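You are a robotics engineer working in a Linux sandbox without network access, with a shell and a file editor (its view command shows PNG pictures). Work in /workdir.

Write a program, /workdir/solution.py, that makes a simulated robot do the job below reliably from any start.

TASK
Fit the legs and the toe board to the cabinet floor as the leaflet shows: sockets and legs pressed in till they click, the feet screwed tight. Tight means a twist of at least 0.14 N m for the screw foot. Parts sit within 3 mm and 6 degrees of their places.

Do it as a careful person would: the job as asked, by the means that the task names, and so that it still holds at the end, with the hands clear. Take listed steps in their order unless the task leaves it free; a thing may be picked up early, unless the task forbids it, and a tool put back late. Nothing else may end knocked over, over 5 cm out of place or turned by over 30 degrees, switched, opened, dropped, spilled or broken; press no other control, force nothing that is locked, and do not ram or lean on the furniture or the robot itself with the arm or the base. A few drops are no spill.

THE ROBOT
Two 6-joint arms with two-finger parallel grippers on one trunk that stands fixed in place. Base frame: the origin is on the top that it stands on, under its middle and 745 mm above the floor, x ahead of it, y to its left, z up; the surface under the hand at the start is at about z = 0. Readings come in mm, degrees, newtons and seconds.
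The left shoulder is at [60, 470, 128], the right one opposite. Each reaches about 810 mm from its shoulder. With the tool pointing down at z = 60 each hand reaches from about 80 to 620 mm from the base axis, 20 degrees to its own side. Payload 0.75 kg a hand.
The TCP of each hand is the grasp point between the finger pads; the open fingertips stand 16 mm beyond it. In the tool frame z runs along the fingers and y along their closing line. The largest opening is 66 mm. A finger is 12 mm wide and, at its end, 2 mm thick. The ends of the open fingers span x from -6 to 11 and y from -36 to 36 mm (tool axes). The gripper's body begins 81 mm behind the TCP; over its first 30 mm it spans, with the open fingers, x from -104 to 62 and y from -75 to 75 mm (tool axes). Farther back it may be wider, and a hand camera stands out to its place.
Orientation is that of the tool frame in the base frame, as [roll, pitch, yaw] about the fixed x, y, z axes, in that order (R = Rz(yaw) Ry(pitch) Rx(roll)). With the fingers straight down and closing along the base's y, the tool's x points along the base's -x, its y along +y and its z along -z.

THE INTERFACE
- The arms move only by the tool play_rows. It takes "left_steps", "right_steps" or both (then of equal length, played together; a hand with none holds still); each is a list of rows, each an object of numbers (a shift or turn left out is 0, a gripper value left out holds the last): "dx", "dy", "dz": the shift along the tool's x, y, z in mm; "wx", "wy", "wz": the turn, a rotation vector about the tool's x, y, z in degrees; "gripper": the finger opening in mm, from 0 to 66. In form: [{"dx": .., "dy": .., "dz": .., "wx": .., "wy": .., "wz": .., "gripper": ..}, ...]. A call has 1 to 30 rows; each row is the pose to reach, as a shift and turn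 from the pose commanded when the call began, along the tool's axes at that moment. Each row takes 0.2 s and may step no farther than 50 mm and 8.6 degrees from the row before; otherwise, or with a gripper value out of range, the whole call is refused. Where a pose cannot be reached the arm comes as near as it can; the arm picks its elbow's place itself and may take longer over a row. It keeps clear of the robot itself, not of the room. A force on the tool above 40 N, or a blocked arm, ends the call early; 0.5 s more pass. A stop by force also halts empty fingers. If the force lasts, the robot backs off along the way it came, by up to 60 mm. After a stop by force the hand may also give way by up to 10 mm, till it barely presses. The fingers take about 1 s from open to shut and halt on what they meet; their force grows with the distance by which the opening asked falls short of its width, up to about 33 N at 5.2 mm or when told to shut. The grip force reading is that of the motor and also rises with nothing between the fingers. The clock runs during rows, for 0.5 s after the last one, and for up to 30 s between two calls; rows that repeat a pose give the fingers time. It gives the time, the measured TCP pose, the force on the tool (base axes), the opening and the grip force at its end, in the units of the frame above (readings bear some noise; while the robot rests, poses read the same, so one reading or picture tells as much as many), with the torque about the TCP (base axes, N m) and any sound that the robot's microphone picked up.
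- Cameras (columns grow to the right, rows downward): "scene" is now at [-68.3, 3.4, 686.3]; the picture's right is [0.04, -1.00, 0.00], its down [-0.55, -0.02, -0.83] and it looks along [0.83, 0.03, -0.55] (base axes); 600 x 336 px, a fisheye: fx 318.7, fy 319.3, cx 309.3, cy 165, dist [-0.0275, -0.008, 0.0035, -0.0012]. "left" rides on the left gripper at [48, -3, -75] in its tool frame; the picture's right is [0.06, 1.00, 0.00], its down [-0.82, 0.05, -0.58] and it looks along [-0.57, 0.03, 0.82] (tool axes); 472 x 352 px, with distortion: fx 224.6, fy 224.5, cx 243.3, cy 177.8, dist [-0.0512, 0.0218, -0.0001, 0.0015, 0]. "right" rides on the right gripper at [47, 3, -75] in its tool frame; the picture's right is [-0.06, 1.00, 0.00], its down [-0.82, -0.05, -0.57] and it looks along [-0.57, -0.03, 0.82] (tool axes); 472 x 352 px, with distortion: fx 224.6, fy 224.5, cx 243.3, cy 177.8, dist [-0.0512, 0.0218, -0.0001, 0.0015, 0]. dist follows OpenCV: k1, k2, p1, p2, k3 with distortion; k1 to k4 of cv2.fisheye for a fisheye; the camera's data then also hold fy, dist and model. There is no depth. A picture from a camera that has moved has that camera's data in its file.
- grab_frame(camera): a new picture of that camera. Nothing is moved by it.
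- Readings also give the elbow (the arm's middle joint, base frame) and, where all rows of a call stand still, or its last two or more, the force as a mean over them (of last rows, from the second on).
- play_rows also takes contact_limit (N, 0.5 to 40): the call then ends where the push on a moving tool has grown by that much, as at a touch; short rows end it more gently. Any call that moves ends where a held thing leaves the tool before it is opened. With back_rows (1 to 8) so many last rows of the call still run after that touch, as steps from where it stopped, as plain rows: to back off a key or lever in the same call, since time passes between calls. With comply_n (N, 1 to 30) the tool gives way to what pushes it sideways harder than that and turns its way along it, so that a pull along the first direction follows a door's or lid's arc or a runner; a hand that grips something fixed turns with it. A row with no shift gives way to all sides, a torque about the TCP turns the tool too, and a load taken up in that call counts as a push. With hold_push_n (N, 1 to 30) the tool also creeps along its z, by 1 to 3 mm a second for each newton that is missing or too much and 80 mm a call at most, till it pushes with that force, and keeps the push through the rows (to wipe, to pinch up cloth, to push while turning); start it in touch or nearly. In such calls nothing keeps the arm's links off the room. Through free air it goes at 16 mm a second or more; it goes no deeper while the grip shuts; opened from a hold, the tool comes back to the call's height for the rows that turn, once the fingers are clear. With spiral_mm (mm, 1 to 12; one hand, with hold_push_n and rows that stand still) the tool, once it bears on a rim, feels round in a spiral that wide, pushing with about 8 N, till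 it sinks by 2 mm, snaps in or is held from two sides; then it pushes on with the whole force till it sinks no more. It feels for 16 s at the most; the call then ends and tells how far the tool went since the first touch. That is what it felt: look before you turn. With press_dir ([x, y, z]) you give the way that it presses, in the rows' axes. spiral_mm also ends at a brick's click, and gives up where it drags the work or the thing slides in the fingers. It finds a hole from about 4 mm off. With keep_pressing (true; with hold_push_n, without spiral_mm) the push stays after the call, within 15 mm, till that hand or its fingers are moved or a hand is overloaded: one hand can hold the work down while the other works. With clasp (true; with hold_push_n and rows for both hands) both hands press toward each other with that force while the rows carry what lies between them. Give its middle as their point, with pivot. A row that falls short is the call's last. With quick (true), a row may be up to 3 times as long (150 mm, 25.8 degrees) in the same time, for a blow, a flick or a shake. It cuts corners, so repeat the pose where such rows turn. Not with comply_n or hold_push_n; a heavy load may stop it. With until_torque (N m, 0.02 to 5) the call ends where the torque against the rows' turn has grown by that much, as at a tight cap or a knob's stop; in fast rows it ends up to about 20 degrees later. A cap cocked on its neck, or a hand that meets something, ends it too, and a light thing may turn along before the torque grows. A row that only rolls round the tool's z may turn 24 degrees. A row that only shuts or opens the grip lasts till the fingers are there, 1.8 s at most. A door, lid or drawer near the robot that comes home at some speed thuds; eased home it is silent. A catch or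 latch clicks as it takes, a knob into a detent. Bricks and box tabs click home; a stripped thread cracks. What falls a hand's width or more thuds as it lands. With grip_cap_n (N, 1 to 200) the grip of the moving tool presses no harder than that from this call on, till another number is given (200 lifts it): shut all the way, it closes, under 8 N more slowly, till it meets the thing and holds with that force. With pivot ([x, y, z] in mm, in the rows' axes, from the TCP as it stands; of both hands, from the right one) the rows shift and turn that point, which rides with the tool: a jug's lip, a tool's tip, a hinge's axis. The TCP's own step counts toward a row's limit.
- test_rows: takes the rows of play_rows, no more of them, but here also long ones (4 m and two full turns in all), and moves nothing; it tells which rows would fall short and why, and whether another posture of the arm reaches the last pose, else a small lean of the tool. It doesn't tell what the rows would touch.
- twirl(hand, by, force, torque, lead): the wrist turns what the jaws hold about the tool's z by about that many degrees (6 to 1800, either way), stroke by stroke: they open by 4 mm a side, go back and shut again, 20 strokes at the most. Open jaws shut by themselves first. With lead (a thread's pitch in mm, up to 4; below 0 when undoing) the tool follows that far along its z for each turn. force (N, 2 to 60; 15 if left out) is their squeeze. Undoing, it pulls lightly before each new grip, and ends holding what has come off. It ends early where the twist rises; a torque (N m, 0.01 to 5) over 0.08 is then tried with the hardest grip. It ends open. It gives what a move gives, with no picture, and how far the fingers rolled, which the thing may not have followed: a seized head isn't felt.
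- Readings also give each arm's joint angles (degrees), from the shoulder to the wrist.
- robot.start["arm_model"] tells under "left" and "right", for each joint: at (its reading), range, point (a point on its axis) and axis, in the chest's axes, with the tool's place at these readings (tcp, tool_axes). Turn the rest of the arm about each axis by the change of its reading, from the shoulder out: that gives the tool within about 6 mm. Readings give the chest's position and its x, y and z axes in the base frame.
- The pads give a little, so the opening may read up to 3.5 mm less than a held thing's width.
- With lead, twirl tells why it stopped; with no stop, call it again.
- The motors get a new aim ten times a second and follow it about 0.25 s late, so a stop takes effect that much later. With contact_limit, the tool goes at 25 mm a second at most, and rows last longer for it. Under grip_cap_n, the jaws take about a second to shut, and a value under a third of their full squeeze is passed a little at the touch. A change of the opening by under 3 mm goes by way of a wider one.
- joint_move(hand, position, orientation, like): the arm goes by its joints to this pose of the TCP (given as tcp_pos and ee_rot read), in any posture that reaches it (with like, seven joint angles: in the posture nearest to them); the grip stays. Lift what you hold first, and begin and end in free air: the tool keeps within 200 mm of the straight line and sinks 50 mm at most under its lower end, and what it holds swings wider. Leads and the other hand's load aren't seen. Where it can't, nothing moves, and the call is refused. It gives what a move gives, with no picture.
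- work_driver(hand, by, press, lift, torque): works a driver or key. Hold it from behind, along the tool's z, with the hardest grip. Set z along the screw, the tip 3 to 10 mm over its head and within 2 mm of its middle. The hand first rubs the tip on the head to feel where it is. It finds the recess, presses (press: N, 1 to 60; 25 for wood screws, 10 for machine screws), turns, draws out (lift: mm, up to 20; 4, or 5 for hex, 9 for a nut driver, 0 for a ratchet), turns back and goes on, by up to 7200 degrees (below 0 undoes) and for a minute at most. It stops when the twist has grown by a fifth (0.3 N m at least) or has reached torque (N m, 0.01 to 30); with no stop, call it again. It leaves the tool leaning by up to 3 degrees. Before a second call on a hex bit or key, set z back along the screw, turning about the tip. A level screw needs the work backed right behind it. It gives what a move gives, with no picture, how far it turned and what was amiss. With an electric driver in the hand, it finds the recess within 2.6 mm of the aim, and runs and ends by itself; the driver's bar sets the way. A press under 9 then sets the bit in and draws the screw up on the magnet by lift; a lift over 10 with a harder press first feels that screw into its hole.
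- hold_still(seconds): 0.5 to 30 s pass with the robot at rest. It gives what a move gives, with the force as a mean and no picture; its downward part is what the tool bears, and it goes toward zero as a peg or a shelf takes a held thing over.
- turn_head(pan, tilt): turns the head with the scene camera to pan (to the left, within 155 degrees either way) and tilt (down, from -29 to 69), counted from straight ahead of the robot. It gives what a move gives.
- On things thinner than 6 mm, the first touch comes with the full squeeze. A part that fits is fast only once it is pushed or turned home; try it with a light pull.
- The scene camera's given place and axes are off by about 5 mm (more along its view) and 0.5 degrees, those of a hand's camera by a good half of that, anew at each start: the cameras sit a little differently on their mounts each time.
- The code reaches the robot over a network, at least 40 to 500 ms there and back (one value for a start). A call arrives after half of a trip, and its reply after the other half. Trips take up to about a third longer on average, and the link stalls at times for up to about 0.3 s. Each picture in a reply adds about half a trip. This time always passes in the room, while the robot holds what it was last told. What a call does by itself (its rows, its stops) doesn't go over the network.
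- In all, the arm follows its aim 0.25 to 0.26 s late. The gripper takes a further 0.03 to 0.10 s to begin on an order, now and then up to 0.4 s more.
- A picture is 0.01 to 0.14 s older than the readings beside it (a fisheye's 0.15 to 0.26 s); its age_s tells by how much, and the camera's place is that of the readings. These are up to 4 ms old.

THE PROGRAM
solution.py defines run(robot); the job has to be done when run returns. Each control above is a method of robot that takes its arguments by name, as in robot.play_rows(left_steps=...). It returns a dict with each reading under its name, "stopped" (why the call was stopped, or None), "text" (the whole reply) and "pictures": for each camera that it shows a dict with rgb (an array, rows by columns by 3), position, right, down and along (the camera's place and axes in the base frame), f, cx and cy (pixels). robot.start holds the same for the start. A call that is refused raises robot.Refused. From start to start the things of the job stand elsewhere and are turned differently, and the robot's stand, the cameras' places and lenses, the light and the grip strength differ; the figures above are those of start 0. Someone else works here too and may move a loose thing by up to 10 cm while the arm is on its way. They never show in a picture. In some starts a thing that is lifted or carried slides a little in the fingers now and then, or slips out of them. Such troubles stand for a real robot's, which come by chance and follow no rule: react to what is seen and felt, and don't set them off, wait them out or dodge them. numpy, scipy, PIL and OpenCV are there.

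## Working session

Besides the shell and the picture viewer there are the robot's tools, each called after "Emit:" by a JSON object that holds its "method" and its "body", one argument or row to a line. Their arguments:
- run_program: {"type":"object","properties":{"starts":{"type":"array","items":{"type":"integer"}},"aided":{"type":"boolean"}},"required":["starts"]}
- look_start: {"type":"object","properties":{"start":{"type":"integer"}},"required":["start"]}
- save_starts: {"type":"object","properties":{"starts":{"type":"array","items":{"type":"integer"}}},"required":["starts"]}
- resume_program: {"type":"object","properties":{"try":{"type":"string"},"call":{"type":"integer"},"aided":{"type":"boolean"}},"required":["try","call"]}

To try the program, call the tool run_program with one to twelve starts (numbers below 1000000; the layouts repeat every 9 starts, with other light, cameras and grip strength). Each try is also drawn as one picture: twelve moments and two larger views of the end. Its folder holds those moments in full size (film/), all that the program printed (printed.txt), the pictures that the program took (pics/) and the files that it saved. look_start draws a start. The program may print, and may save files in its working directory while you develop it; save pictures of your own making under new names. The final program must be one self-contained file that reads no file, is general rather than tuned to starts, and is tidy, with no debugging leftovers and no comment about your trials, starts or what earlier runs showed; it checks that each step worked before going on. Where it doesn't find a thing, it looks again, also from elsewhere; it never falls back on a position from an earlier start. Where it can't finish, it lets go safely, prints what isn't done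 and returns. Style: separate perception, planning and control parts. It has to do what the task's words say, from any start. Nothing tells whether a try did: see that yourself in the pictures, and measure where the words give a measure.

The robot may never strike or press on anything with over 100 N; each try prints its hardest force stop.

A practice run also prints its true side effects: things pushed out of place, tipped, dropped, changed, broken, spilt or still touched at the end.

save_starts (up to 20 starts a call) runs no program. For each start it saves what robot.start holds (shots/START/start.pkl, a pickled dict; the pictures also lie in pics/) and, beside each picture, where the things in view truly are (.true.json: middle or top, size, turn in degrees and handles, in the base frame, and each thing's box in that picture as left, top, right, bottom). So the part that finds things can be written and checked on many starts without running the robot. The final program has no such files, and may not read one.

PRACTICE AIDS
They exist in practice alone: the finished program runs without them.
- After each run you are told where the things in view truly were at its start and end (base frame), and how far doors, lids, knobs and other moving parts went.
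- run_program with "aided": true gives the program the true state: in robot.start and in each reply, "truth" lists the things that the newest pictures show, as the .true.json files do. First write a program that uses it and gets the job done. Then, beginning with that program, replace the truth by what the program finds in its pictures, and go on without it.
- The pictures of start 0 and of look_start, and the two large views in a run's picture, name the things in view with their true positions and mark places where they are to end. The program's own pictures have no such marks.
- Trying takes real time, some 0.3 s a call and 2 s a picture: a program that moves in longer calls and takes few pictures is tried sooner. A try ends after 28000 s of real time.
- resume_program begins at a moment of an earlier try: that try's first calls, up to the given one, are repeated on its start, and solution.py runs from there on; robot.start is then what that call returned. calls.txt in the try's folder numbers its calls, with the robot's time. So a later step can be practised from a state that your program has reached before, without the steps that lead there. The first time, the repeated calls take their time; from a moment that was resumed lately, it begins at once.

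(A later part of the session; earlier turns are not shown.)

```bash
cd /workdir; cat src/a_geom.py src/b_shapes.py src/d_kit.py
```

```text
import itertools
import math

import cv2
import numpy as np
from scipy.spatial.transform import Rotation

# ======================================================================================
# Geometry (mm and radians unless a name says degrees; poses are 4 x 4 matrices)
# ======================================================================================

UP = np.array([0.0, 0.0, 1.0])


class Trouble(Exception):
    """A step did not go as planned."""


def unit(v):
    v = np.asarray(v, float)
    return v / np.maximum(np.linalg.norm(v, axis=-1, keepdims=True), 1e-12)


def rot(v):
    return cv2.Rodrigues(np.asarray(v, float).reshape(3))[0]


def rot_log(R):
    return Rotation.from_matrix(R).as_rotvec()


def rot_z(angle):
    return rot([0, 0, angle])


def pose(p=(0, 0, 0), R=None):
    T = np.eye(4)
    T[:3, 3] = p
    if R is not None:
        T[:3, :3] = R
    return T


def inverse(T):
    return pose(-T[:3, :3].T @ T[:3, 3], T[:3, :3].T)


def apply(T, points):
    return np.asarray(points, float) @ T[:3, :3].T + T[:3, 3]


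def shifted(T, shift):
    return pose(T[:3, 3] + shift, T[:3, :3])


def turned(T, R, about):
    """The pose T turned by R about a point."""
    return pose(about + R @ (T[:3, 3] - about), R @ T[:3, :3])


def nudged(T, twist):
    """The pose T shifted by twist[:3] and turned about its own origin by twist[3:]."""
    return pose(T[:3, 3] + twist[:3], rot(twist[3:]) @ T[:3, :3])


def gap(A, B):
    """The twist that takes B to A."""
    return np.r_[A[:3, 3] - B[:3, 3], rot_log(A[:3, :3] @ B[:3, :3].T)]


def yaw_of(T):
    return math.atan2(T[1, 0], T[0, 0])


def lean_of(T):
    return math.acos(min(1.0, T[2, 2]))


def wrap(angle, period=2 * math.pi):
    return (angle + period / 2) % period - period / 2


def swing(a, b):
    """The shortest turn that takes direction a to direction b."""
    axis = np.cross(unit(a), unit(b))
    return rot(unit(axis) * math.atan2(np.linalg.norm(axis), unit(a) @ unit(b)))


def spread(shift, degrees):
    """Standard deviations of a twist."""
    return np.r_[np.broadcast_to(shift, 3), np.radians(np.broadcast_to(degrees, 3))]


# ======================================================================================
# Perception: solids that can be drawn and matched against pictures
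# ======================================================================================

COLOURS = {
    "birch": (222, 184, 134), "beech": (190, 155, 112), "mat": (122, 102, 82), "bench": (200, 165, 115),
    "black": (52, 53, 58), "cavity": (36, 37, 40), "steel": (112, 114, 128), "brass": (190, 148, 62),
    "pad": (135, 135, 140), "white": (222, 220, 216), "blue": (80, 125, 195), "bore": (105, 75, 48),
    "finger": (46, 45, 46),
}


class Lathe:
    """A solid of revolution about z. The outline is (radius, z, colour of the face that follows), anticlockwise."""

    def __init__(self, outline):
        self.r = np.array([o[0] for o in outline], float)
        self.z = np.array([o[1] for o in outline], float)
        normals = unit(np.c_[np.diff(self.z), -np.diff(self.r)])
        self.colour = np.array([COLOURS[o[2]] for o in outline[:-1]]) * (0.74 + 0.26 * normals[:, 1:])
        reach = self.r.max()
        self.corners = np.array(list(itertools.product((-reach, reach), (-reach, reach), (self.z.min(), self.z.max()))))

    def hit(self, eye, rays):
        """Distance along each ray to the solid, and the colour there."""
        r0, z0, dr, dz = self.r[:-1], self.z[:-1], np.diff(self.r), np.diff(self.z)
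        flat = np.abs(dz) < 1e-9
        slope = dr / np.where(flat, 1, dz)
        up = np.where(np.abs(rays[:, 2:]) < 1e-9, 1e-9, rays[:, 2:])
        base = r0 + slope * (eye[2] - z0)
        a = (rays[:, :2] ** 2).sum(1)[:, None] - (slope * up) ** 2
        b = (rays[:, :2] @ eye[:2])[:, None] - base * slope * up
        disc = b * b - a * (eye[:2] @ eye[:2] - base ** 2)
        root = np.sqrt(np.maximum(disc, 0))
        best = np.full(a.shape, np.inf)
        for sign in (1, -1):
            t = (-b + sign * root) / np.where(np.abs(a) < 1e-12, 1e-12, a)
            along = (eye[2] + t * up - z0) / np.where(flat, 1, dz)
            good = (disc > 0) & (t > 0) & (along >= 0) & (along <= 1) & ~flat
            best = np.where(good & (t < best), t, best)
        t = (z0 - eye[2]) / up
        along = (np.hypot(eye[0] + t * rays[:, :1], eye[1] + t * rays[:, 1:2]) - r0) / np.where(dr == 0, 1, dr)
        best = np.where(flat & (t > 0) & (along >= 0) & (along <= 1), t, best)
        return best.min(1), self.colour[best.argmin(1)]

    def edges(self, eye, step):
        """Points and tangents along the rims and the outline seen from the eye; step is the angle between points."""
        points, tangents = [], []
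        distance, bearing = math.hypot(eye[0], eye[1]), math.atan2(eye[1], eye[0])
        pitch = step * max(40.0, math.hypot(distance, eye[2] - self.z.mean()))
        for r, z in zip(self.r, self.z):
            if r > 0:
                a = bearing + np.linspace(0, 2 * math.pi, int(np.clip(6.3 * r / pitch, 14, 60)), endpoint=False)
                points.append(np.c_[r * np.cos(a), r * np.sin(a), np.full(len(a), z)])
                tangents.append(np.c_[-np.sin(a), np.cos(a), 0 * a])
        for r0, r1, z0, z1 in zip(self.r, self.r[1:], self.z, self.z[1:]):
            count = int(abs(z1 - z0) / pitch)
            cosine = (r0 + (r1 - r0) / (z1 - z0) * (eye[2] - z0)) / max(distance, 1e-6) if count else 1
            if abs(cosine) < 1:
                for a in (bearing + math.acos(cosine), bearing - math.acos(cosine)):
                    ends = np.array([[r * math.cos(a), r * math.sin(a), z] for r, z in ((r0, z0), (r1, z1))])
                    share = (np.arange(count)[:, None] + 0.5) / count
                    points.append(ends[0] + share * (ends[1] - ends[0]))
                    tangents.append(np.tile(unit(ends[1] - ends[0]), (count, 1)))
        return np.vstack(points), np.vstack(tangents)


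class Block:
    """A box between two corners."""

    def __init__(self, low, high, colour):
        self.low, self.high = np.minimum(low, high).astype(float), np.maximum(low, high).astype(float)
        self.colour = np.array(COLOURS[colour], float)
        self.corners = np.array(list(itertools.product(*zip(self.low, self.high))))

    def hit(self, eye, rays):
        rays = np.where(np.abs(rays) < 1e-9, 1e-9, rays)
        a, b = (self.low - eye) / rays, (self.high - eye) / rays
        enter = np.minimum(a, b)
        near, far = enter.max(1), np.maximum(a, b).min(1)
        shade = np.where(enter.argmax(1) == 2, 1.0, 0.74)
        return np.where((near <= far) & (near > 0), near, np.inf), self.colour * shade[:, None]

    def edges(self, eye, step):
        points, tangents = [], []
        for i, j in itertools.combinations(range(8), 2):
            if i ^ j in (1, 2, 4):
                line = line_points(self.corners[i], self.corners[j], eye, step)
                points.append(line)
                tangents.append(np.tile(unit(self.corners[j] - self.corners[i]), (len(line), 1)))
        return np.vstack(points), np.vstack(tangents)


def line_points(a, b, eye, step):
    """Points between a and b that lie evenly apart as seen from the eye."""
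    share = np.linspace(0, 1, 25)
    seen = unit(a + share[:, None] * (b - a) - eye)
    arc = np.r_[0, np.cumsum(np.linalg.norm(np.diff(seen, axis=0), axis=1))]
    count = int(arc[-1] / step + 0.3)
    return a + np.interp((np.arange(count) + 0.5) / max(count, 1) * arc[-1], arc, share)[:, None] * (b - a)


class Shape:
    """Solids, each with its place in the thing's own frame."""

    def __init__(self, *solids):
        self.solids = [(s[0], np.array(s[1], float)) if isinstance(s, tuple) else (s, np.zeros(3)) for s in solids]
        corners = np.vstack([solid.corners + at for solid, at in self.solids])
        self.low, self.high = corners.min(0), corners.max(0)
        self.middle, self.reach = (self.low + self.high) / 2, np.linalg.norm(self.high - self.low) / 2


class Thing:
    """A shape at a pose. doubt holds the standard deviations of that pose."""

    def __init__(self, kind, shape, T, doubt=None):
        self.kind, self.shape, self.T = kind, shape, T
        self.doubt = np.zeros(6) if doubt is None else doubt

    @property
    def p(self):
        return self.T[:3, 3]


def cast(things, eye, rays):
    """Distance, colour and index of the thing that each ray meets first."""
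    depth, colour, index = np.full(len(rays), np.inf), np.zeros((len(rays), 3)), np.full(len(rays), -1)
    for number, thing in enumerate(things):
        to_middle = apply(thing.T, thing.shape.middle) - eye
        near = np.flatnonzero(to_middle @ to_middle - np.maximum(rays @ to_middle, 0) ** 2 < thing.shape.reach ** 2)
        if len(near):
            own_eye, own_rays = apply(inverse(thing.T), eye), rays[near] @ thing.T[:3, :3]
            for solid, at in thing.shape.solids:
                t, c = solid.hit(own_eye - at, own_rays)
                first = t < depth[near]
                depth[near[first]], colour[near[first]], index[near[first]] = t[first], c[first], number
    return depth, colour, index




# ======================================================================================
# Perception: the shapes of the kit, of its jig and of the fingers
# ======================================================================================

SOCKET_HEIGHT, FLANGE, PEG = 25.0, 3.0, 12.0
LEG_HEIGHT, HEAD, STEM = 68.0, 14.0, 19.0
RING, CHANNEL_X, CHANNEL_FLOOR, CHANNEL_DROP = 12.0, -44.0, -23.0, 26.0
BOARD_HEIGHT, PANEL_THICKNESS = 80.0, 18.0

# The origin of a part lies on its axis, in the face that it rests on once it is fitted.
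SHAPES = {
    "socket": Shape(Lathe([(0, -PEG, "black"), (7, -PEG, "black"), (7, 0, "black"), (26, 0, "black"),
                           (26, FLANGE, "black"), (20.5, FLANGE, "black"), (20.5, SOCKET_HEIGHT, "black"),
                           (16.7, SOCKET_HEIGHT, "cavity"), (16.7, FLANGE, "cavity"), (0, FLANGE, "cavity")])),
    "leg": Shape(Lathe([(0, 0, "steel"), (16, 0, "steel"), (16, 61, "brass"), (16.4, 61, "brass"),
                        (16.4, LEG_HEIGHT, "brass"), (12.5, LEG_HEIGHT, "cavity"), (12.5, 30, "cavity"),
                        (0, 30, "cavity")])),
    "foot": Shape(Lathe([(0, -STEM, "black"), (11, -STEM, "black"), (11, 0, "black"), (23.4, 0, "black"),
                         (23.4, 11, "black"), (21, HEAD, "black"), (16, HEAD, "pad"), (0, HEAD, "pad")])),
    "clip": Shape(Lathe([(16.75, 0, "white"), (21.5, 0, "white"), (21.5, RING, "white"), (16.75, RING, "white"),
                         (16.75, 0, "white")]),
                  Block((-34, -8, 0), (-19, 8, RING), "white"),
                  Block((-37.3, -15, -CHANNEL_DROP), (-34, 15, RING), "white"),
                  Block((-53.5, -15, -CHANNEL_DROP), (-50.7, 15, RING), "white"),
                  Block((-50.7, -15, -CHANNEL_DROP), (-37.3, 15, CHANNEL_FLOOR), "white")),
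    "board": Shape(Block((-152.5, -6, 0), (152.5, 6, BOARD_HEIGHT), "white")),
}

# The panel's origin is the middle of its top; its -x side bears the blue label.
HOLES = [(-45.0, 105.0), (-45.0, -105.0), (85.0, 105.0), (85.0, -105.0)]
LABEL_X, LABEL_LENGTH = -111.0, 200.0
MAT_TOP, BENCH_TOP = -PANEL_THICKNESS, -30.0
PANEL = Shape(Block((-125, -152.5, MAT_TOP), (125, 152.5, 0), "birch"),
              Block((LABEL_X - 9, -LABEL_LENGTH / 2, 0), (LABEL_X + 9, LABEL_LENGTH / 2, 0.05), "blue"),
              Block((-125.01, -152.5, MAT_TOP), (-125, 152.5, 0), "white"),
              *[(Lathe([(7.4, 0.05, "bore"), (0, 0.05, "bore")]), (x, y, 0)) for x, y in HOLES])
POST = Lathe([(19.5, MAT_TOP, "beech"), (19.5, 8, "beech"), (15.5, 8, "beech"), (15.5, 13, "beech"), (0, 13, "beech")])
JIG = {
    "mat": Shape(Block((-166, -399.5, BENCH_TOP), (167, 399.5, MAT_TOP), "mat")),
    "stops": Shape(*[Block((x * 134, y * 153, MAT_TOP), (x * 91, y * 163, -8), "beech") for x in (-1, 1) for y in (-1, 1)],
                   *[Block((-134, y * 153, MAT_TOP), (-125.7, y * 118, -8), "beech") for y in (-1, 1)]),
    "tray": Shape(Block((0, -335, MAT_TOP), (145, -190, -4), "beech")),
    "rack": Shape(Block((-140, 268, MAT_TOP), (140, 308, 2), "beech")),
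    "posts": Shape((POST, (-65, -220, 0)), (POST, (-65, -305, 0))),
    "holders": Shape(*[Block((x * 122, 365 + y * 6.5, MAT_TOP), (x * 98, 365 + y * 16, -4), "beech")
                       for x in (-1, 1) for y in (-1, 1)]),
    "backdrop": Shape(Block((-450, -650, BENCH_TOP - 20), (210, 530, BENCH_TOP), "bench")),
}

# One finger as the hand camera sees it, in tool axes with y counted from the pad. Its first four sides are true edges.
FINGER = np.array([(-19.8, 5.15, -34.4), (-1.5, 0, 16), (8.4, 0, 16), (8.4, 2.1, 16), (16, 18.3, -21.4), (22, 22, -34),
                   (26, 30, -40), (26, 70, -40), (-40, 70, -70), (-32, 7, -70)])


def finger_lines(opening, sides, count=12):
    """Points along the first sides of both fingers' outlines, in tool axes, and the sides' directions."""
    ends = FINGER + [0, opening / 2, 0]
    runs = (np.roll(ends, -1, 0) - ends)[sides]
    points = ends[sides, None] + (np.arange(count)[:, None] + 0.5) / count * runs[:, None]
    runs = np.broadcast_to(unit(runs)[:, None], points.shape)
    return [(points.reshape(-1, 3) * [1, y, 1], runs.reshape(-1, 3) * [y, 1, y]) for y in (1, -1)]


def mask_fingers(view, mount, opening):
    mask = np.zeros(view.mask.shape, np.uint8)
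    for points, _ in finger_lines(opening, slice(None)):
        cv2.fillPoly(mask, [np.round(view.pixels(apply(inverse(mount), points))).astype(np.int32)], 1)
    view.mask = cv2.dilate(mask, np.ones((7, 7), np.uint8)) > 0


def fit_mount(views, mount):
    """The hand camera's pose on the tool, from the fingers' edges in (view, opening) pairs."""
    prior, state = np.diag(spread(3.0, 0.3) ** -2), np.zeros(6)
    for reach in (24, 16, 10, 6, 3, 2):
        rows, misses, offsets = [], [], np.arange(-reach, reach + 0.1, 0.25)
        for view, opening in views:
            points, runs = map(np.vstack, zip(*finger_lines(opening, [0, 1, 3])))
            def project(p, twist=state):
                return view.pixels(apply(inverse(nudged(mount, twist)), p))
            uv = project(points)
            along = unit(project(points + 0.05 * runs) - uv)
            normal = np.c_[along[:, 1], -along[:, 0]]
            inner, outer = (view.sample(uv + (offsets[:, None, None] + d) * normal).mean(-1) for d in (-1, 1))
            rise = (outer - inner) * (inner < 130)
            good = (rise.max(0) > 14) & (rise.argmax(0) % (len(offsets) - 1) > 0)
            rows.append(np.stack([((project(points, state + d) - uv) * normal).sum(1) / 1e-4 for d in 1e-4 * np.eye(6)], 1)[good])
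            misses.append(offsets[rise.argmax(0)][good])
        J, miss, change = np.vstack(rows), np.concatenate(misses), np.zeros(6)
        for scale in (reach, reach / 2, reach / 4, reach / 4):
            weight = 0.5 / (1 + ((miss - J @ change) / scale) ** 2) ** 2
            change = np.linalg.solve(J.T @ (J * weight[:, None]) + prior, J.T @ (weight * miss) - prior @ state)
        state = state + change
    return nudged(mount, state)
```

```bash
cd /workdir; cat src/c_view.py src/f_kin.py src/h_arm.py
```

```text
# ======================================================================================
# Perception: pictures, and fitting poses to the edges in them
# ======================================================================================

VIVID = 2.0 * np.eye(3) - 1.0 / 3  # counts hue double against brightness, which shade changes more


class View:
    """A picture with its lens. T is the camera's pose; mask marks the pixels that the own fingers hide."""

    def __init__(self, picture):
        self.rgb = cv2.GaussianBlur(np.asarray(picture["rgb"], np.float32), (0, 0), 0.6)
        self.height, self.width = self.rgb.shape[:2]
        self.K = np.array([[picture["f"], 0, picture["cx"] - 0.5], [0, picture["fy"], picture["cy"] - 0.5], [0, 0, 1.0]])
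        self.dist = np.array(picture["dist"], float)
        self.fisheye = picture["model"] == "fisheye"
        axes = np.array([picture["right"], picture["down"], picture["along"]], float).T
        self.T = pose(picture["position"], Rotation.from_matrix(axes).as_matrix())
        self.mask = np.zeros((self.height, self.width), bool)

    def pixels(self, local):
        """Pixels of points given in the camera's frame; those behind it land outside the picture."""
        xy = local[..., :2] / np.maximum(local[..., 2:], 1e-3)
        r2, d = np.minimum((xy ** 2).sum(-1), 6.0), self.dist
        if self.fisheye:
            r = np.sqrt(r2) + 1e-9
            a = np.arctan(r)
            xy = xy * (a * (1 + d[0] * a ** 2 + d[1] * a ** 4 + d[2] * a ** 6 + d[3] * a ** 8) / r)[..., None]
        else:
            x, y = np.clip(xy[..., 0], -3, 3), np.clip(xy[..., 1], -3, 3)
            skew = np.stack([2 * d[2] * x * y + d[3] * (r2 + 2 * x * x), d[2] * (r2 + 2 * y * y) + 2 * d[3] * x * y], -1)
            xy = xy * (1 + d[0] * r2 + d[1] * r2 ** 2 + d[4] * r2 ** 3)[..., None] + skew
        return np.clip(xy * np.diag(self.K)[:2] + self.K[:2, 2], -1e4, 1e4)

    def project(self, points):
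        return self.pixels(apply(inverse(self.T), points))

    def rays(self, uv):
        undistort = cv2.fisheye.undistortPoints if self.fisheye else cv2.undistortPoints
        xy = undistort(np.asarray(uv, float).reshape(-1, 1, 2), self.K, self.dist).reshape(-1, 2)
        return unit(np.c_[xy, np.ones(len(xy))]) @ self.T[:3, :3].T

    def on_plane(self, uv, z):
        rays = self.rays(uv)
        return self.T[:3, 3] + rays * ((z - self.T[2, 3]) / rays[:, 2:])

    def shows(self, uv, margin=3):
        u, v = uv[..., 0], uv[..., 1]
        inside = (u >= margin) & (v >= margin) & (u <= self.width - 1 - margin) & (v <= self.height - 1 - margin)
        return inside & ~self.mask[np.where(inside, v + 0.5, 0).astype(int), np.where(inside, u + 0.5, 0).astype(int)]

    def sample(self, uv):
        """Colours at an array of pixels of any shape."""
        flat = np.asarray(uv, np.float32).reshape(-1, 2)
        grid = np.resize(flat, (len(flat) // 1024 + 1, 1024, 2))
        colours = cv2.remap(self.rgb, grid[..., 0], grid[..., 1], cv2.INTER_LINEAR, borderMode=cv2.BORDER_REPLICATE)
        return colours.reshape(-1, 3)[:len(flat)].reshape(uv.shape[:-1] + (3,))


class Edges:
    """Points on the visible edges of things, with the change of colour that is expected across each."""

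    SPACING = 4.5

    def __init__(self, view, things, wanted=None):
        eye, step = view.T[:3, 3], self.SPACING / view.K[0, 0]
        local, tangents, owner = [np.zeros((0, 3))], [np.zeros((0, 3))], [np.zeros(0, int)]
        for number, thing in enumerate(things):
            if thing.kind != "backdrop" and (wanted is None or thing in wanted):
                own_eye = apply(inverse(thing.T), eye)
                for solid, at in thing.shape.solids:
                    p, t = solid.edges(own_eye - at, step)
                    local.append(p + at), tangents.append(t), owner.append(np.full(len(p), number))
        self.things = things
        self.local, self.tangent, self.owner = np.vstack(local), np.vstack(tangents), np.concatenate(owner)
        self.contrast = np.zeros((len(self.owner), 3))
        self.keep(view.shows(view.project(self.points())))
        if len(self.owner):
            offset = self.points() - eye
            self.keep(cast(things, eye, unit(offset))[0] > np.linalg.norm(offset, axis=1) - 0.7)
        if len(self.owner):
            uv, normal = self.in_picture(view)
            sides = []
            for side in (1.2, -1.2):
                _, colour, index = cast(things, eye, view.rays(uv + side * normal))
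                sides.append(np.where(index[:, None] < 0, np.nan, colour))
            dark = np.fmin(sides[0].max(1), sides[1].max(1)) < 60
            room = np.where(dark[:, None], 130.0, np.fmin(*sides))
            self.contrast = np.nan_to_num(np.where(np.isnan(sides[0]), room, sides[0])
                                          - np.where(np.isnan(sides[1]), room, sides[1])) @ VIVID
            self.keep(np.linalg.norm(self.contrast, axis=1) > 35)

    def keep(self, chosen):
        self.local, self.tangent = self.local[chosen], self.tangent[chosen]
        self.owner, self.contrast = self.owner[chosen], self.contrast[chosen]

    def points(self, local=None):
        poses = np.array([thing.T for thing in self.things])[self.owner]
        return np.einsum("nij,nj->ni", poses[:, :3, :3], self.local if local is None else local) + poses[:, :3, 3]

    def in_picture(self, view):
        """The points' pixels, and unit normals to the edges there."""
        uv = view.project(self.points())
        along = unit(view.project(self.points(self.local + 0.05 * self.tangent)) - uv)
        return uv, np.c_[-along[:, 1], along[:, 0]]

    def strength(self, view, uv, normal, chosen=slice(None)):
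        """How well the picture's change of colour at uv (... x points x 2) agrees with the expected one, 0 to 1."""
        change = (view.sample(uv + normal) - view.sample(uv - normal)) @ VIVID
        size = np.linalg.norm(self.contrast[chosen], axis=1)
        agree = np.maximum((change * self.contrast[chosen]).sum(-1) / size, 0)
        agree *= (agree / (np.linalg.norm(change, axis=-1) + 1e-6)) ** 2
        return agree / (agree + 8 + 0.15 * size) * view.shows(uv, 1)

    def seek(self, view, reach):
        """For each point the offset along its normal to the likeliest edge within reach, and a weight for it."""
        uv, normal = self.in_picture(view)
        offsets = np.arange(-reach - 1, reach + 1.01, 0.5)
        s = self.strength(view, uv + offsets[:, None, None] * normal, normal)
        peak = (s[1:-1] >= s[:-2]) & (s[1:-1] > s[2:]) & (s[:-2] > 0) & (s[2:] > 0)
        best = (peak * s[1:-1] * np.exp(-0.5 * (offsets[1:-1, None] / (0.8 * reach + 0.5)) ** 2)).argmax(0)
        n = np.arange(len(uv))
        before, top, after = s[best, n], s[best + 1, n], s[best + 2, n]
        fine = 0.25 * (before - after) / np.minimum(before - 2 * top + after, -1e-6)
        weight = peak[best, n] * np.clip((top - 0.15) / 0.35, 0, 1)
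        return uv, normal, offsets[best + 1] + np.clip(fine, -0.5, 0.5), weight


class Fit:
    """Moves the camera and the free things, each within its doubt, till the model's edges lie on the picture's."""

    PIXEL_NOISE = 1.6

    def __init__(self, view, things, camera_cov=None, free=(), wanted=None, pivot=None):
        self.view, self.things, self.free, self.wanted = view, things, list(free), wanted
        self.pivot = view.T[:3, 3].copy() if pivot is None else pivot
        self.rig = inverse(pose(self.pivot)) @ view.T
        self.priors = [pose(self.pivot)] + [thing.T for thing in self.free]
        self.cov = np.diag(np.concatenate([np.zeros(6)] + [thing.doubt ** 2 for thing in self.free]) + 1e-12)
        if camera_cov is not None:
            self.cov[:6, :6] += camera_cov
        self.prior_info = np.linalg.inv(self.cov)
        self.info = np.zeros_like(self.cov)
        self.state = np.zeros(len(self.cov))
        self.edges, self.matched = None, None

    def put(self, state):
        self.state = state
        self.view.T = nudged(self.priors[0], state[:6]) @ self.rig
        for k, thing in enumerate(self.free, 1):
            thing.T = nudged(self.priors[k], state[6 * k:6 * k + 6])

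    def slopes(self, uv, normal):
        """How far each edge point moves along its normal for a change of each unknown."""
        points = self.edges.points()
        push = np.stack([((self.view.project(points + 0.02 * axis) - uv) * normal).sum(1) / 0.02 for axis in np.eye(3)], 1)
        J = np.zeros((len(uv), len(self.state)))
        J[:, :6] = -np.c_[push, np.cross(points - self.pivot - self.state[:3], push)]
        for k, thing in enumerate(self.free, 1):
            own = self.edges.owner == self.things.index(thing)
            J[own, 6 * k:6 * k + 6] = np.c_[push[own], np.cross(points[own] - thing.p, push[own])]
        return J

    def refine(self, reaches):
        for reach in reaches:
            uv, normal, offset, weight = self.edges.seek(self.view, reach)
            J, change, scale = self.slopes(uv, normal), np.zeros(len(self.state)), 0.45 + 0.22 * reach
            for scale in (2.5 * scale, 1.5 * scale, scale, scale):
                w = weight / (1 + ((offset - J @ change) / scale) ** 2) ** 2 / max(self.PIXEL_NOISE, 1.5 * scale) ** 2
                self.info = J.T @ (J * w[:, None])
                change = np.linalg.solve(self.info + self.prior_info, J.T @ (w * offset) - self.prior_info @ self.state)
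            self.matched = weight * (np.abs(offset - J @ change) < 1.1)
            self.put(self.state + change)

    def scout(self, count):
        """The best of many states drawn within the doubts, best first."""
        uv, normal = self.edges.in_picture(self.view)
        chosen = np.linspace(0, len(uv) - 1, min(len(uv), 220)).astype(int)
        J = self.slopes(uv, normal)[chosen]
        offsets = np.arange(-60.0, 61.0)
        table = self.edges.strength(self.view, uv[chosen] + offsets[:, None, None] * normal[chosen], normal[chosen], chosen)
        table = cv2.GaussianBlur(cv2.dilate(table.astype(np.float32), np.ones((3, 1))), (1, 0), sigmaX=1, sigmaY=1.5)
        random, root = np.random.default_rng(0), np.linalg.cholesky(self.cov)
        draws = random.normal(size=(count, len(root))) * random.uniform(0.3, 1.3, (count, 1))
        for width in (0.35, 0.2, 0.1, 0.05):
            moves = np.clip(draws @ root.T @ J.T + 60.5, 0, 120).astype(int)
            score = table[moves, np.arange(len(chosen))].mean(1) - 0.002 * (draws ** 2).sum(1)
            best = draws[np.argsort(-score)[:count // 25]]
            draws = np.repeat(best, 25, 0) + random.normal(size=(25 * len(best), len(root))) * width
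        picks = [best[0]]
        for draw in best[1:]:
            if len(picks) < 3 and all(np.abs(J @ root @ (draw - pick)).mean() > 2 for pick in picks):
                picks.append(draw)
        return [self.state + root @ pick for pick in picks]

    def solve(self, draws=0):
        self.edges = Edges(self.view, self.things, self.wanted)
        self.matched = np.zeros(len(self.edges.owner))
        if len(self.matched) < 8:
            return self
        first, results = self.edges, []
        for start in [self.state] + (self.scout(draws) if draws else []):
            self.put(start)
            self.edges = first
            self.refine((6, 4, 3))
            results.append((self.matched.mean() - 0.002 * self.state @ self.prior_info @ self.state, self.state))
        self.put(max(results, key=lambda result: result[0])[1])
        self.edges = Edges(self.view, self.things, self.wanted)
        self.matched = np.zeros(len(self.edges.owner))
        if len(self.matched) >= 8:
            self.refine((3, 2, 1.5))
            self.cov = np.linalg.inv(self.info + self.prior_info)
        return self

    def support(self, thing=None):
        """The share of expected edge points that were found, and their number."""
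        own = self.matched if thing is None else self.matched[self.edges.owner == self.things.index(thing)]
        return (own.mean() if len(own) else 0.0), len(own)

    def doubt_of(self, thing):
        k = 6 + 6 * self.free.index(thing)
        return np.sqrt(np.diag(self.cov)[k:k + 6])




# ======================================================================================
# Planning: an arm's kinematics, as read and as the hand camera shows them to be
# ======================================================================================

JOINTS = [0, 1, 3, 4, 5, 6]
LEVER = np.array([1, 1, 1, 200, 200, 200.0])  # weighs turns against shifts


class Chain:
    """errors holds the joints' offsets, a twist of the tool and a twist of the shoulder; cov is their covariance."""

    FIRST_DOUBT = np.r_[np.radians([1.5, 0.7, 0.7, 3.5, 3.5, 3.5]), spread(3.5, 1.0), spread(8, 0.6)]
    DRIFT = np.r_[np.zeros(6), spread(0.2, 0.12), spread(0.5, 0.0)]

    def __init__(self, start, hand):
        model = start["arm_model"][hand]
        chest = pose(start["chest position"])
        self.home = np.radians(model["at"])[JOINTS]
        self.limits = np.radians(model["range"])[JOINTS]
        self.points = apply(chest, model["point"])[JOINTS]
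        self.axes = unit(np.array(model["axis"])[JOINTS])
        self.home_tool = chest @ pose(model["tcp"], Rotation.from_matrix(np.array(model["tool_axes"]).T).as_matrix())
        self.shoulder = self.points[1]
        self.errors, self.cov = np.zeros(18), np.diag(self.FIRST_DOUBT ** 2)

    def links(self, q):
        """The tool's pose as the robot reads it, and each joint's point and axis."""
        R, shift, points, axes = np.eye(3), np.zeros(3), np.empty((6, 3)), np.empty((6, 3))
        for j in range(6):
            points[j], axes[j] = R @ self.points[j] + shift, R @ self.axes[j]
            R = R @ rot(self.axes[j] * (q[j] - self.home[j]))
            shift = points[j] - R @ self.points[j]
        return pose(shift, R) @ self.home_tool, points, axes

    def jacobian(self, q):
        T, points, axes = self.links(q)
        return T, np.vstack([np.cross(axes, T[:3, 3] - points).T, axes.T])

    def solve_read(self, T, q):
        """Joint angles near q at which the robot reads the pose T, or None."""
        q = np.array(q, float)
        for _ in range(40):
            now, J = self.jacobian(q)
            miss, J = gap(T, now) * LEVER, J * LEVER[:, None]
            if np.abs(miss).max() < 0.01:
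                return q
            step = np.linalg.solve(J.T @ J + 9 * np.eye(6), J.T @ miss)
            q += step * min(1.0, 0.4 / np.abs(step).max())
        return None

    def ends(self):
        base = nudged(pose(self.shoulder), self.errors[12:]) @ pose(-self.shoulder)
        return base, nudged(np.eye(4), self.errors[6:12])

    def tool(self, q):
        """Where the tool truly is at the joint readings q."""
        base, tip = self.ends()
        return base @ self.links(q + self.errors[:6])[0] @ tip

    def solve(self, T, q):
        """Joint readings near q at which the tool truly is at T, or None."""
        base, tip = self.ends()
        q = self.solve_read(inverse(base) @ T @ inverse(tip), q + self.errors[:6])
        return None if q is None else q - self.errors[:6]

    def slopes(self, q):
        T, J = self.jacobian(q + self.errors[:6])
        base = np.eye(6)
        base[:3, 3:] = np.cross(np.eye(3), T[:3, 3] - self.shoulder).T
        return np.hstack([J, np.kron(np.eye(2), T[:3, :3]), base])

    def tool_cov(self, q):
        H = self.slopes(q)
        return H @ self.cov @ H.T

    def drift(self, distance):
        self.cov += np.diag(self.DRIFT ** 2) * np.clip(distance / 150, 0.1, 1.0)

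    def learn(self, q, T, cov):
        """Takes in a fitted tool pose with its covariance; the fit began from tool(q) and tool_cov(q)."""
        before = self.tool_cov(q)
        gain = self.cov @ self.slopes(q).T @ np.linalg.inv(before)
        for _ in range(3):
            self.errors += gain @ gap(T, self.tool(q))
        self.cov -= gain @ (before - cov) @ gain.T

    def weight_torques(self, q):
        """About what gravity asks of each joint, in N m."""
        T, points, axes = self.links(q)
        middles = np.vstack([(points[1:4] + points[2:5]) / 2, T[:3, 3] - 115 * T[:3, 2]])
        masses = np.array([0.58, 0.36, 0.29, 0.65]) * (np.array([2, 3, 4, 6]) > np.arange(6)[:, None])
        arms = (masses[..., None] * (middles - points[:, None])).sum(1)
        return (np.cross(arms, -9.81e-3 * UP) * axes).sum(1)


# ======================================================================================
# Control: one arm
# ======================================================================================

OPEN = 66.0


class Arm:
    """Moves an arm to true poses. aim holds the commanded joint angles, which lead the read ones (q) by sag and friction."""

    SAG = np.radians([0.22, 0.2, 0.22, 0.9, 0.45, 0.9])  # per N m
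    PLAY = np.radians([0.085, 0.115, 0.1, 0.13, 0.18, 0.08])
    PLAY_UNDER_LOAD = np.radians([0, 0.1, 0.08, 0, 0, 0])  # per N m

    def __init__(self, robot, hand):
        self.robot, self.hand = robot, hand
        self.chain = Chain(robot.start, hand)
        self.take(robot.start)
        self.aim = self.q.copy()
        self.bias = np.zeros((2, 6))
        self.heading = np.zeros(6, int)
        self.read_mount = inverse(self.read_pose) @ View(robot.start["pictures"][hand]).T
        self.mount = self.read_mount.copy()
        self.seen_at = None
        self.in_step = False

    @property
    def T(self):
        return self.chain.tool(self.q)

    def take(self, reply):
        hand = self.hand
        self.reply = reply
        self.opening, self.squeeze = reply[hand + "_grip_width"], reply[hand + "_gripper_force"]
        self.force = np.array(reply[hand + "_wrist_force"])
        self.read_pose = pose(reply[hand + "_tcp_pos"], Rotation.from_euler("xyz", reply[hand + "_ee_rot"], degrees=True).as_matrix())
        self.q = self.sharpened(np.radians(reply[hand + "_joint angles"])[JOINTS], self.read_pose)

    def sharpened(self, q, T):
        """The rounded joint readings q, brought into line with the read pose T."""
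        now, J = self.chain.jacobian(q)
        J = J * LEVER[:, None]
        return q + np.linalg.solve(J.T @ J + 900 * np.eye(6), J.T @ (gap(T, now) * LEVER))

    def lag(self, q, heading):
        """Reading minus command for joints that come to rest at q; heading is 1 for those that rose, else 0."""
        load = self.chain.weight_torques(q)
        play = self.PLAY + self.PLAY_UNDER_LOAD * np.abs(load)
        return self.SAG * load + (1 - 2 * heading) * play + self.bias[heading, np.arange(6)]

    def send(self, aims, grip=None, **options):
        """Plays commanded joint angles as rows."""
        for first in range(0, len(aims), 30):
            origin, rows = inverse(self.chain.links(self.aim)[0]), []
            for aim in aims[first:first + 30]:
                step = origin @ self.chain.links(aim)[0]
                values = np.r_[step[:3, 3], np.degrees(rot_log(step[:3, :3]))].round(4).tolist()
                rows.append(dict(zip(("dx", "dy", "dz", "wx", "wy", "wz"), values)))
                if grip is not None:
                    rows[-1]["gripper"] = float(grip)
            self.take(self.robot.play_rows(**{self.hand + "_steps": rows}, **options))
            self.aim = aims[first + len(rows) - 1].copy()
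            if self.reply["stopped"]:
                self.aim, self.in_step = self.q.copy(), False
                return False
        return True

    def follow(self, path, grip=None, rest=1, free=True):
        """Takes the joints through the readings in path; in free air it also learns how they lag."""
        aims, expected = [self.aim], self.q
        for q in path:
            moving = np.abs(q - expected) > 3e-4
            self.heading = np.where(moving, q > expected, self.heading).astype(int)
            aims.append(np.where(moving, q - self.lag(q, self.heading), aims[-1]))
            expected = np.where(moving, q, expected)
        moved = np.abs(path[-1] - self.q) > 0.02
        done = self.send(self.paced(aims) + aims[-1:] * rest, grip)
        if done and free:
            self.bias[self.heading, np.arange(6)] += 0.15 * moved * np.clip(self.q - path[-1], -0.01, 0.01)
        return done

    def paced(self, aims):
        """The commands after the first, with more between them where a row would be too long."""
        rows = []
        for a, b in zip(aims, aims[1:]):
            step = gap(self.chain.links(b)[0], self.chain.links(a)[0])
            count = 1 + int(max(np.linalg.norm(step[:3]) / 45, np.linalg.norm(step[3:]) / math.radians(7.8)))
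            rows += [a + (b - a) * (i + 1) / count for i in range(count)]
        return rows

    def straight(self, goal, stride=25.0):
        """Joint readings along a straight line from the tool to the goal."""
        T, path = self.T, [self.q]
        twist = gap(goal, T)
        count = 1 + int(max(np.linalg.norm(twist[:3]), 230 * np.linalg.norm(twist[3:])) / stride)
        for i in range(count):
            path.append(self.chain.solve(nudged(T, twist * (i + 1) / count), path[-1]))
            if path[-1] is None:
                raise Trouble(f"the {self.hand} arm cannot reach {goal[:3, 3].round()}")
        return path[1:]

    def glide(self, goal, stride=25.0, **options):
        return self.follow(self.straight(goal, stride), **options)

    def yielding(self, q, force):
        """How much the commands must lead the readings for the tool to push with a force."""
        return self.SAG * (self.chain.jacobian(q)[1][:3].T @ force) / 1000

    def grip(self, opening, **options):
        return self.send([self.aim] * 2, opening, **options)

    def resync(self):
        """Commands the pose where the arm rests, so that the command is known."""
        T = self.chain.links(self.q)[0]
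        self.aim, self.in_step = self.q.copy(), True
        angles = Rotation.from_matrix(T[:3, :3]).as_euler("xyz", degrees=True)
        like = np.insert(np.degrees(self.q), 2, 0.0)
        self.take(self.robot.joint_move(hand=self.hand, position=T[:3, 3].tolist(), orientation=angles.tolist(), like=like.tolist()))

    def picture(self):
        """A picture of the hand camera, placed where the kinematics put it."""
        view = View(self.robot.grab_frame(camera=self.hand)["pictures"][self.hand])
        self.q = self.sharpened(self.q, view.T @ inverse(self.read_mount))
        view.T = self.T @ self.mount
        mask_fingers(view, self.mount, self.opening)
        return view

    def set_mount(self, mount):
        """Takes a better mount of the camera, and keeps the camera where it was known to be."""
        tip = self.chain.ends()[1] @ self.mount @ inverse(mount)
        self.chain.errors[6:12], self.mount = gap(tip, np.eye(4)), mount

    def look(self, things, free=(), draws=0):
        """Fits a new picture to the things. A good fit also corrects the kinematics."""
        view, T = self.picture(), self.T
        self.chain.drift(1e3 if self.seen_at is None else np.linalg.norm(gap(T, self.seen_at) * LEVER))
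        self.seen_at = T
        fit = Fit(view, things, self.chain.tool_cov(self.q), free, pivot=T[:3, 3]).solve(draws)
        if fit.support()[0] > 0.4:
            self.chain.learn(self.q, view.T @ inverse(self.mount), fit.cov[:6, :6])
        return fit
```

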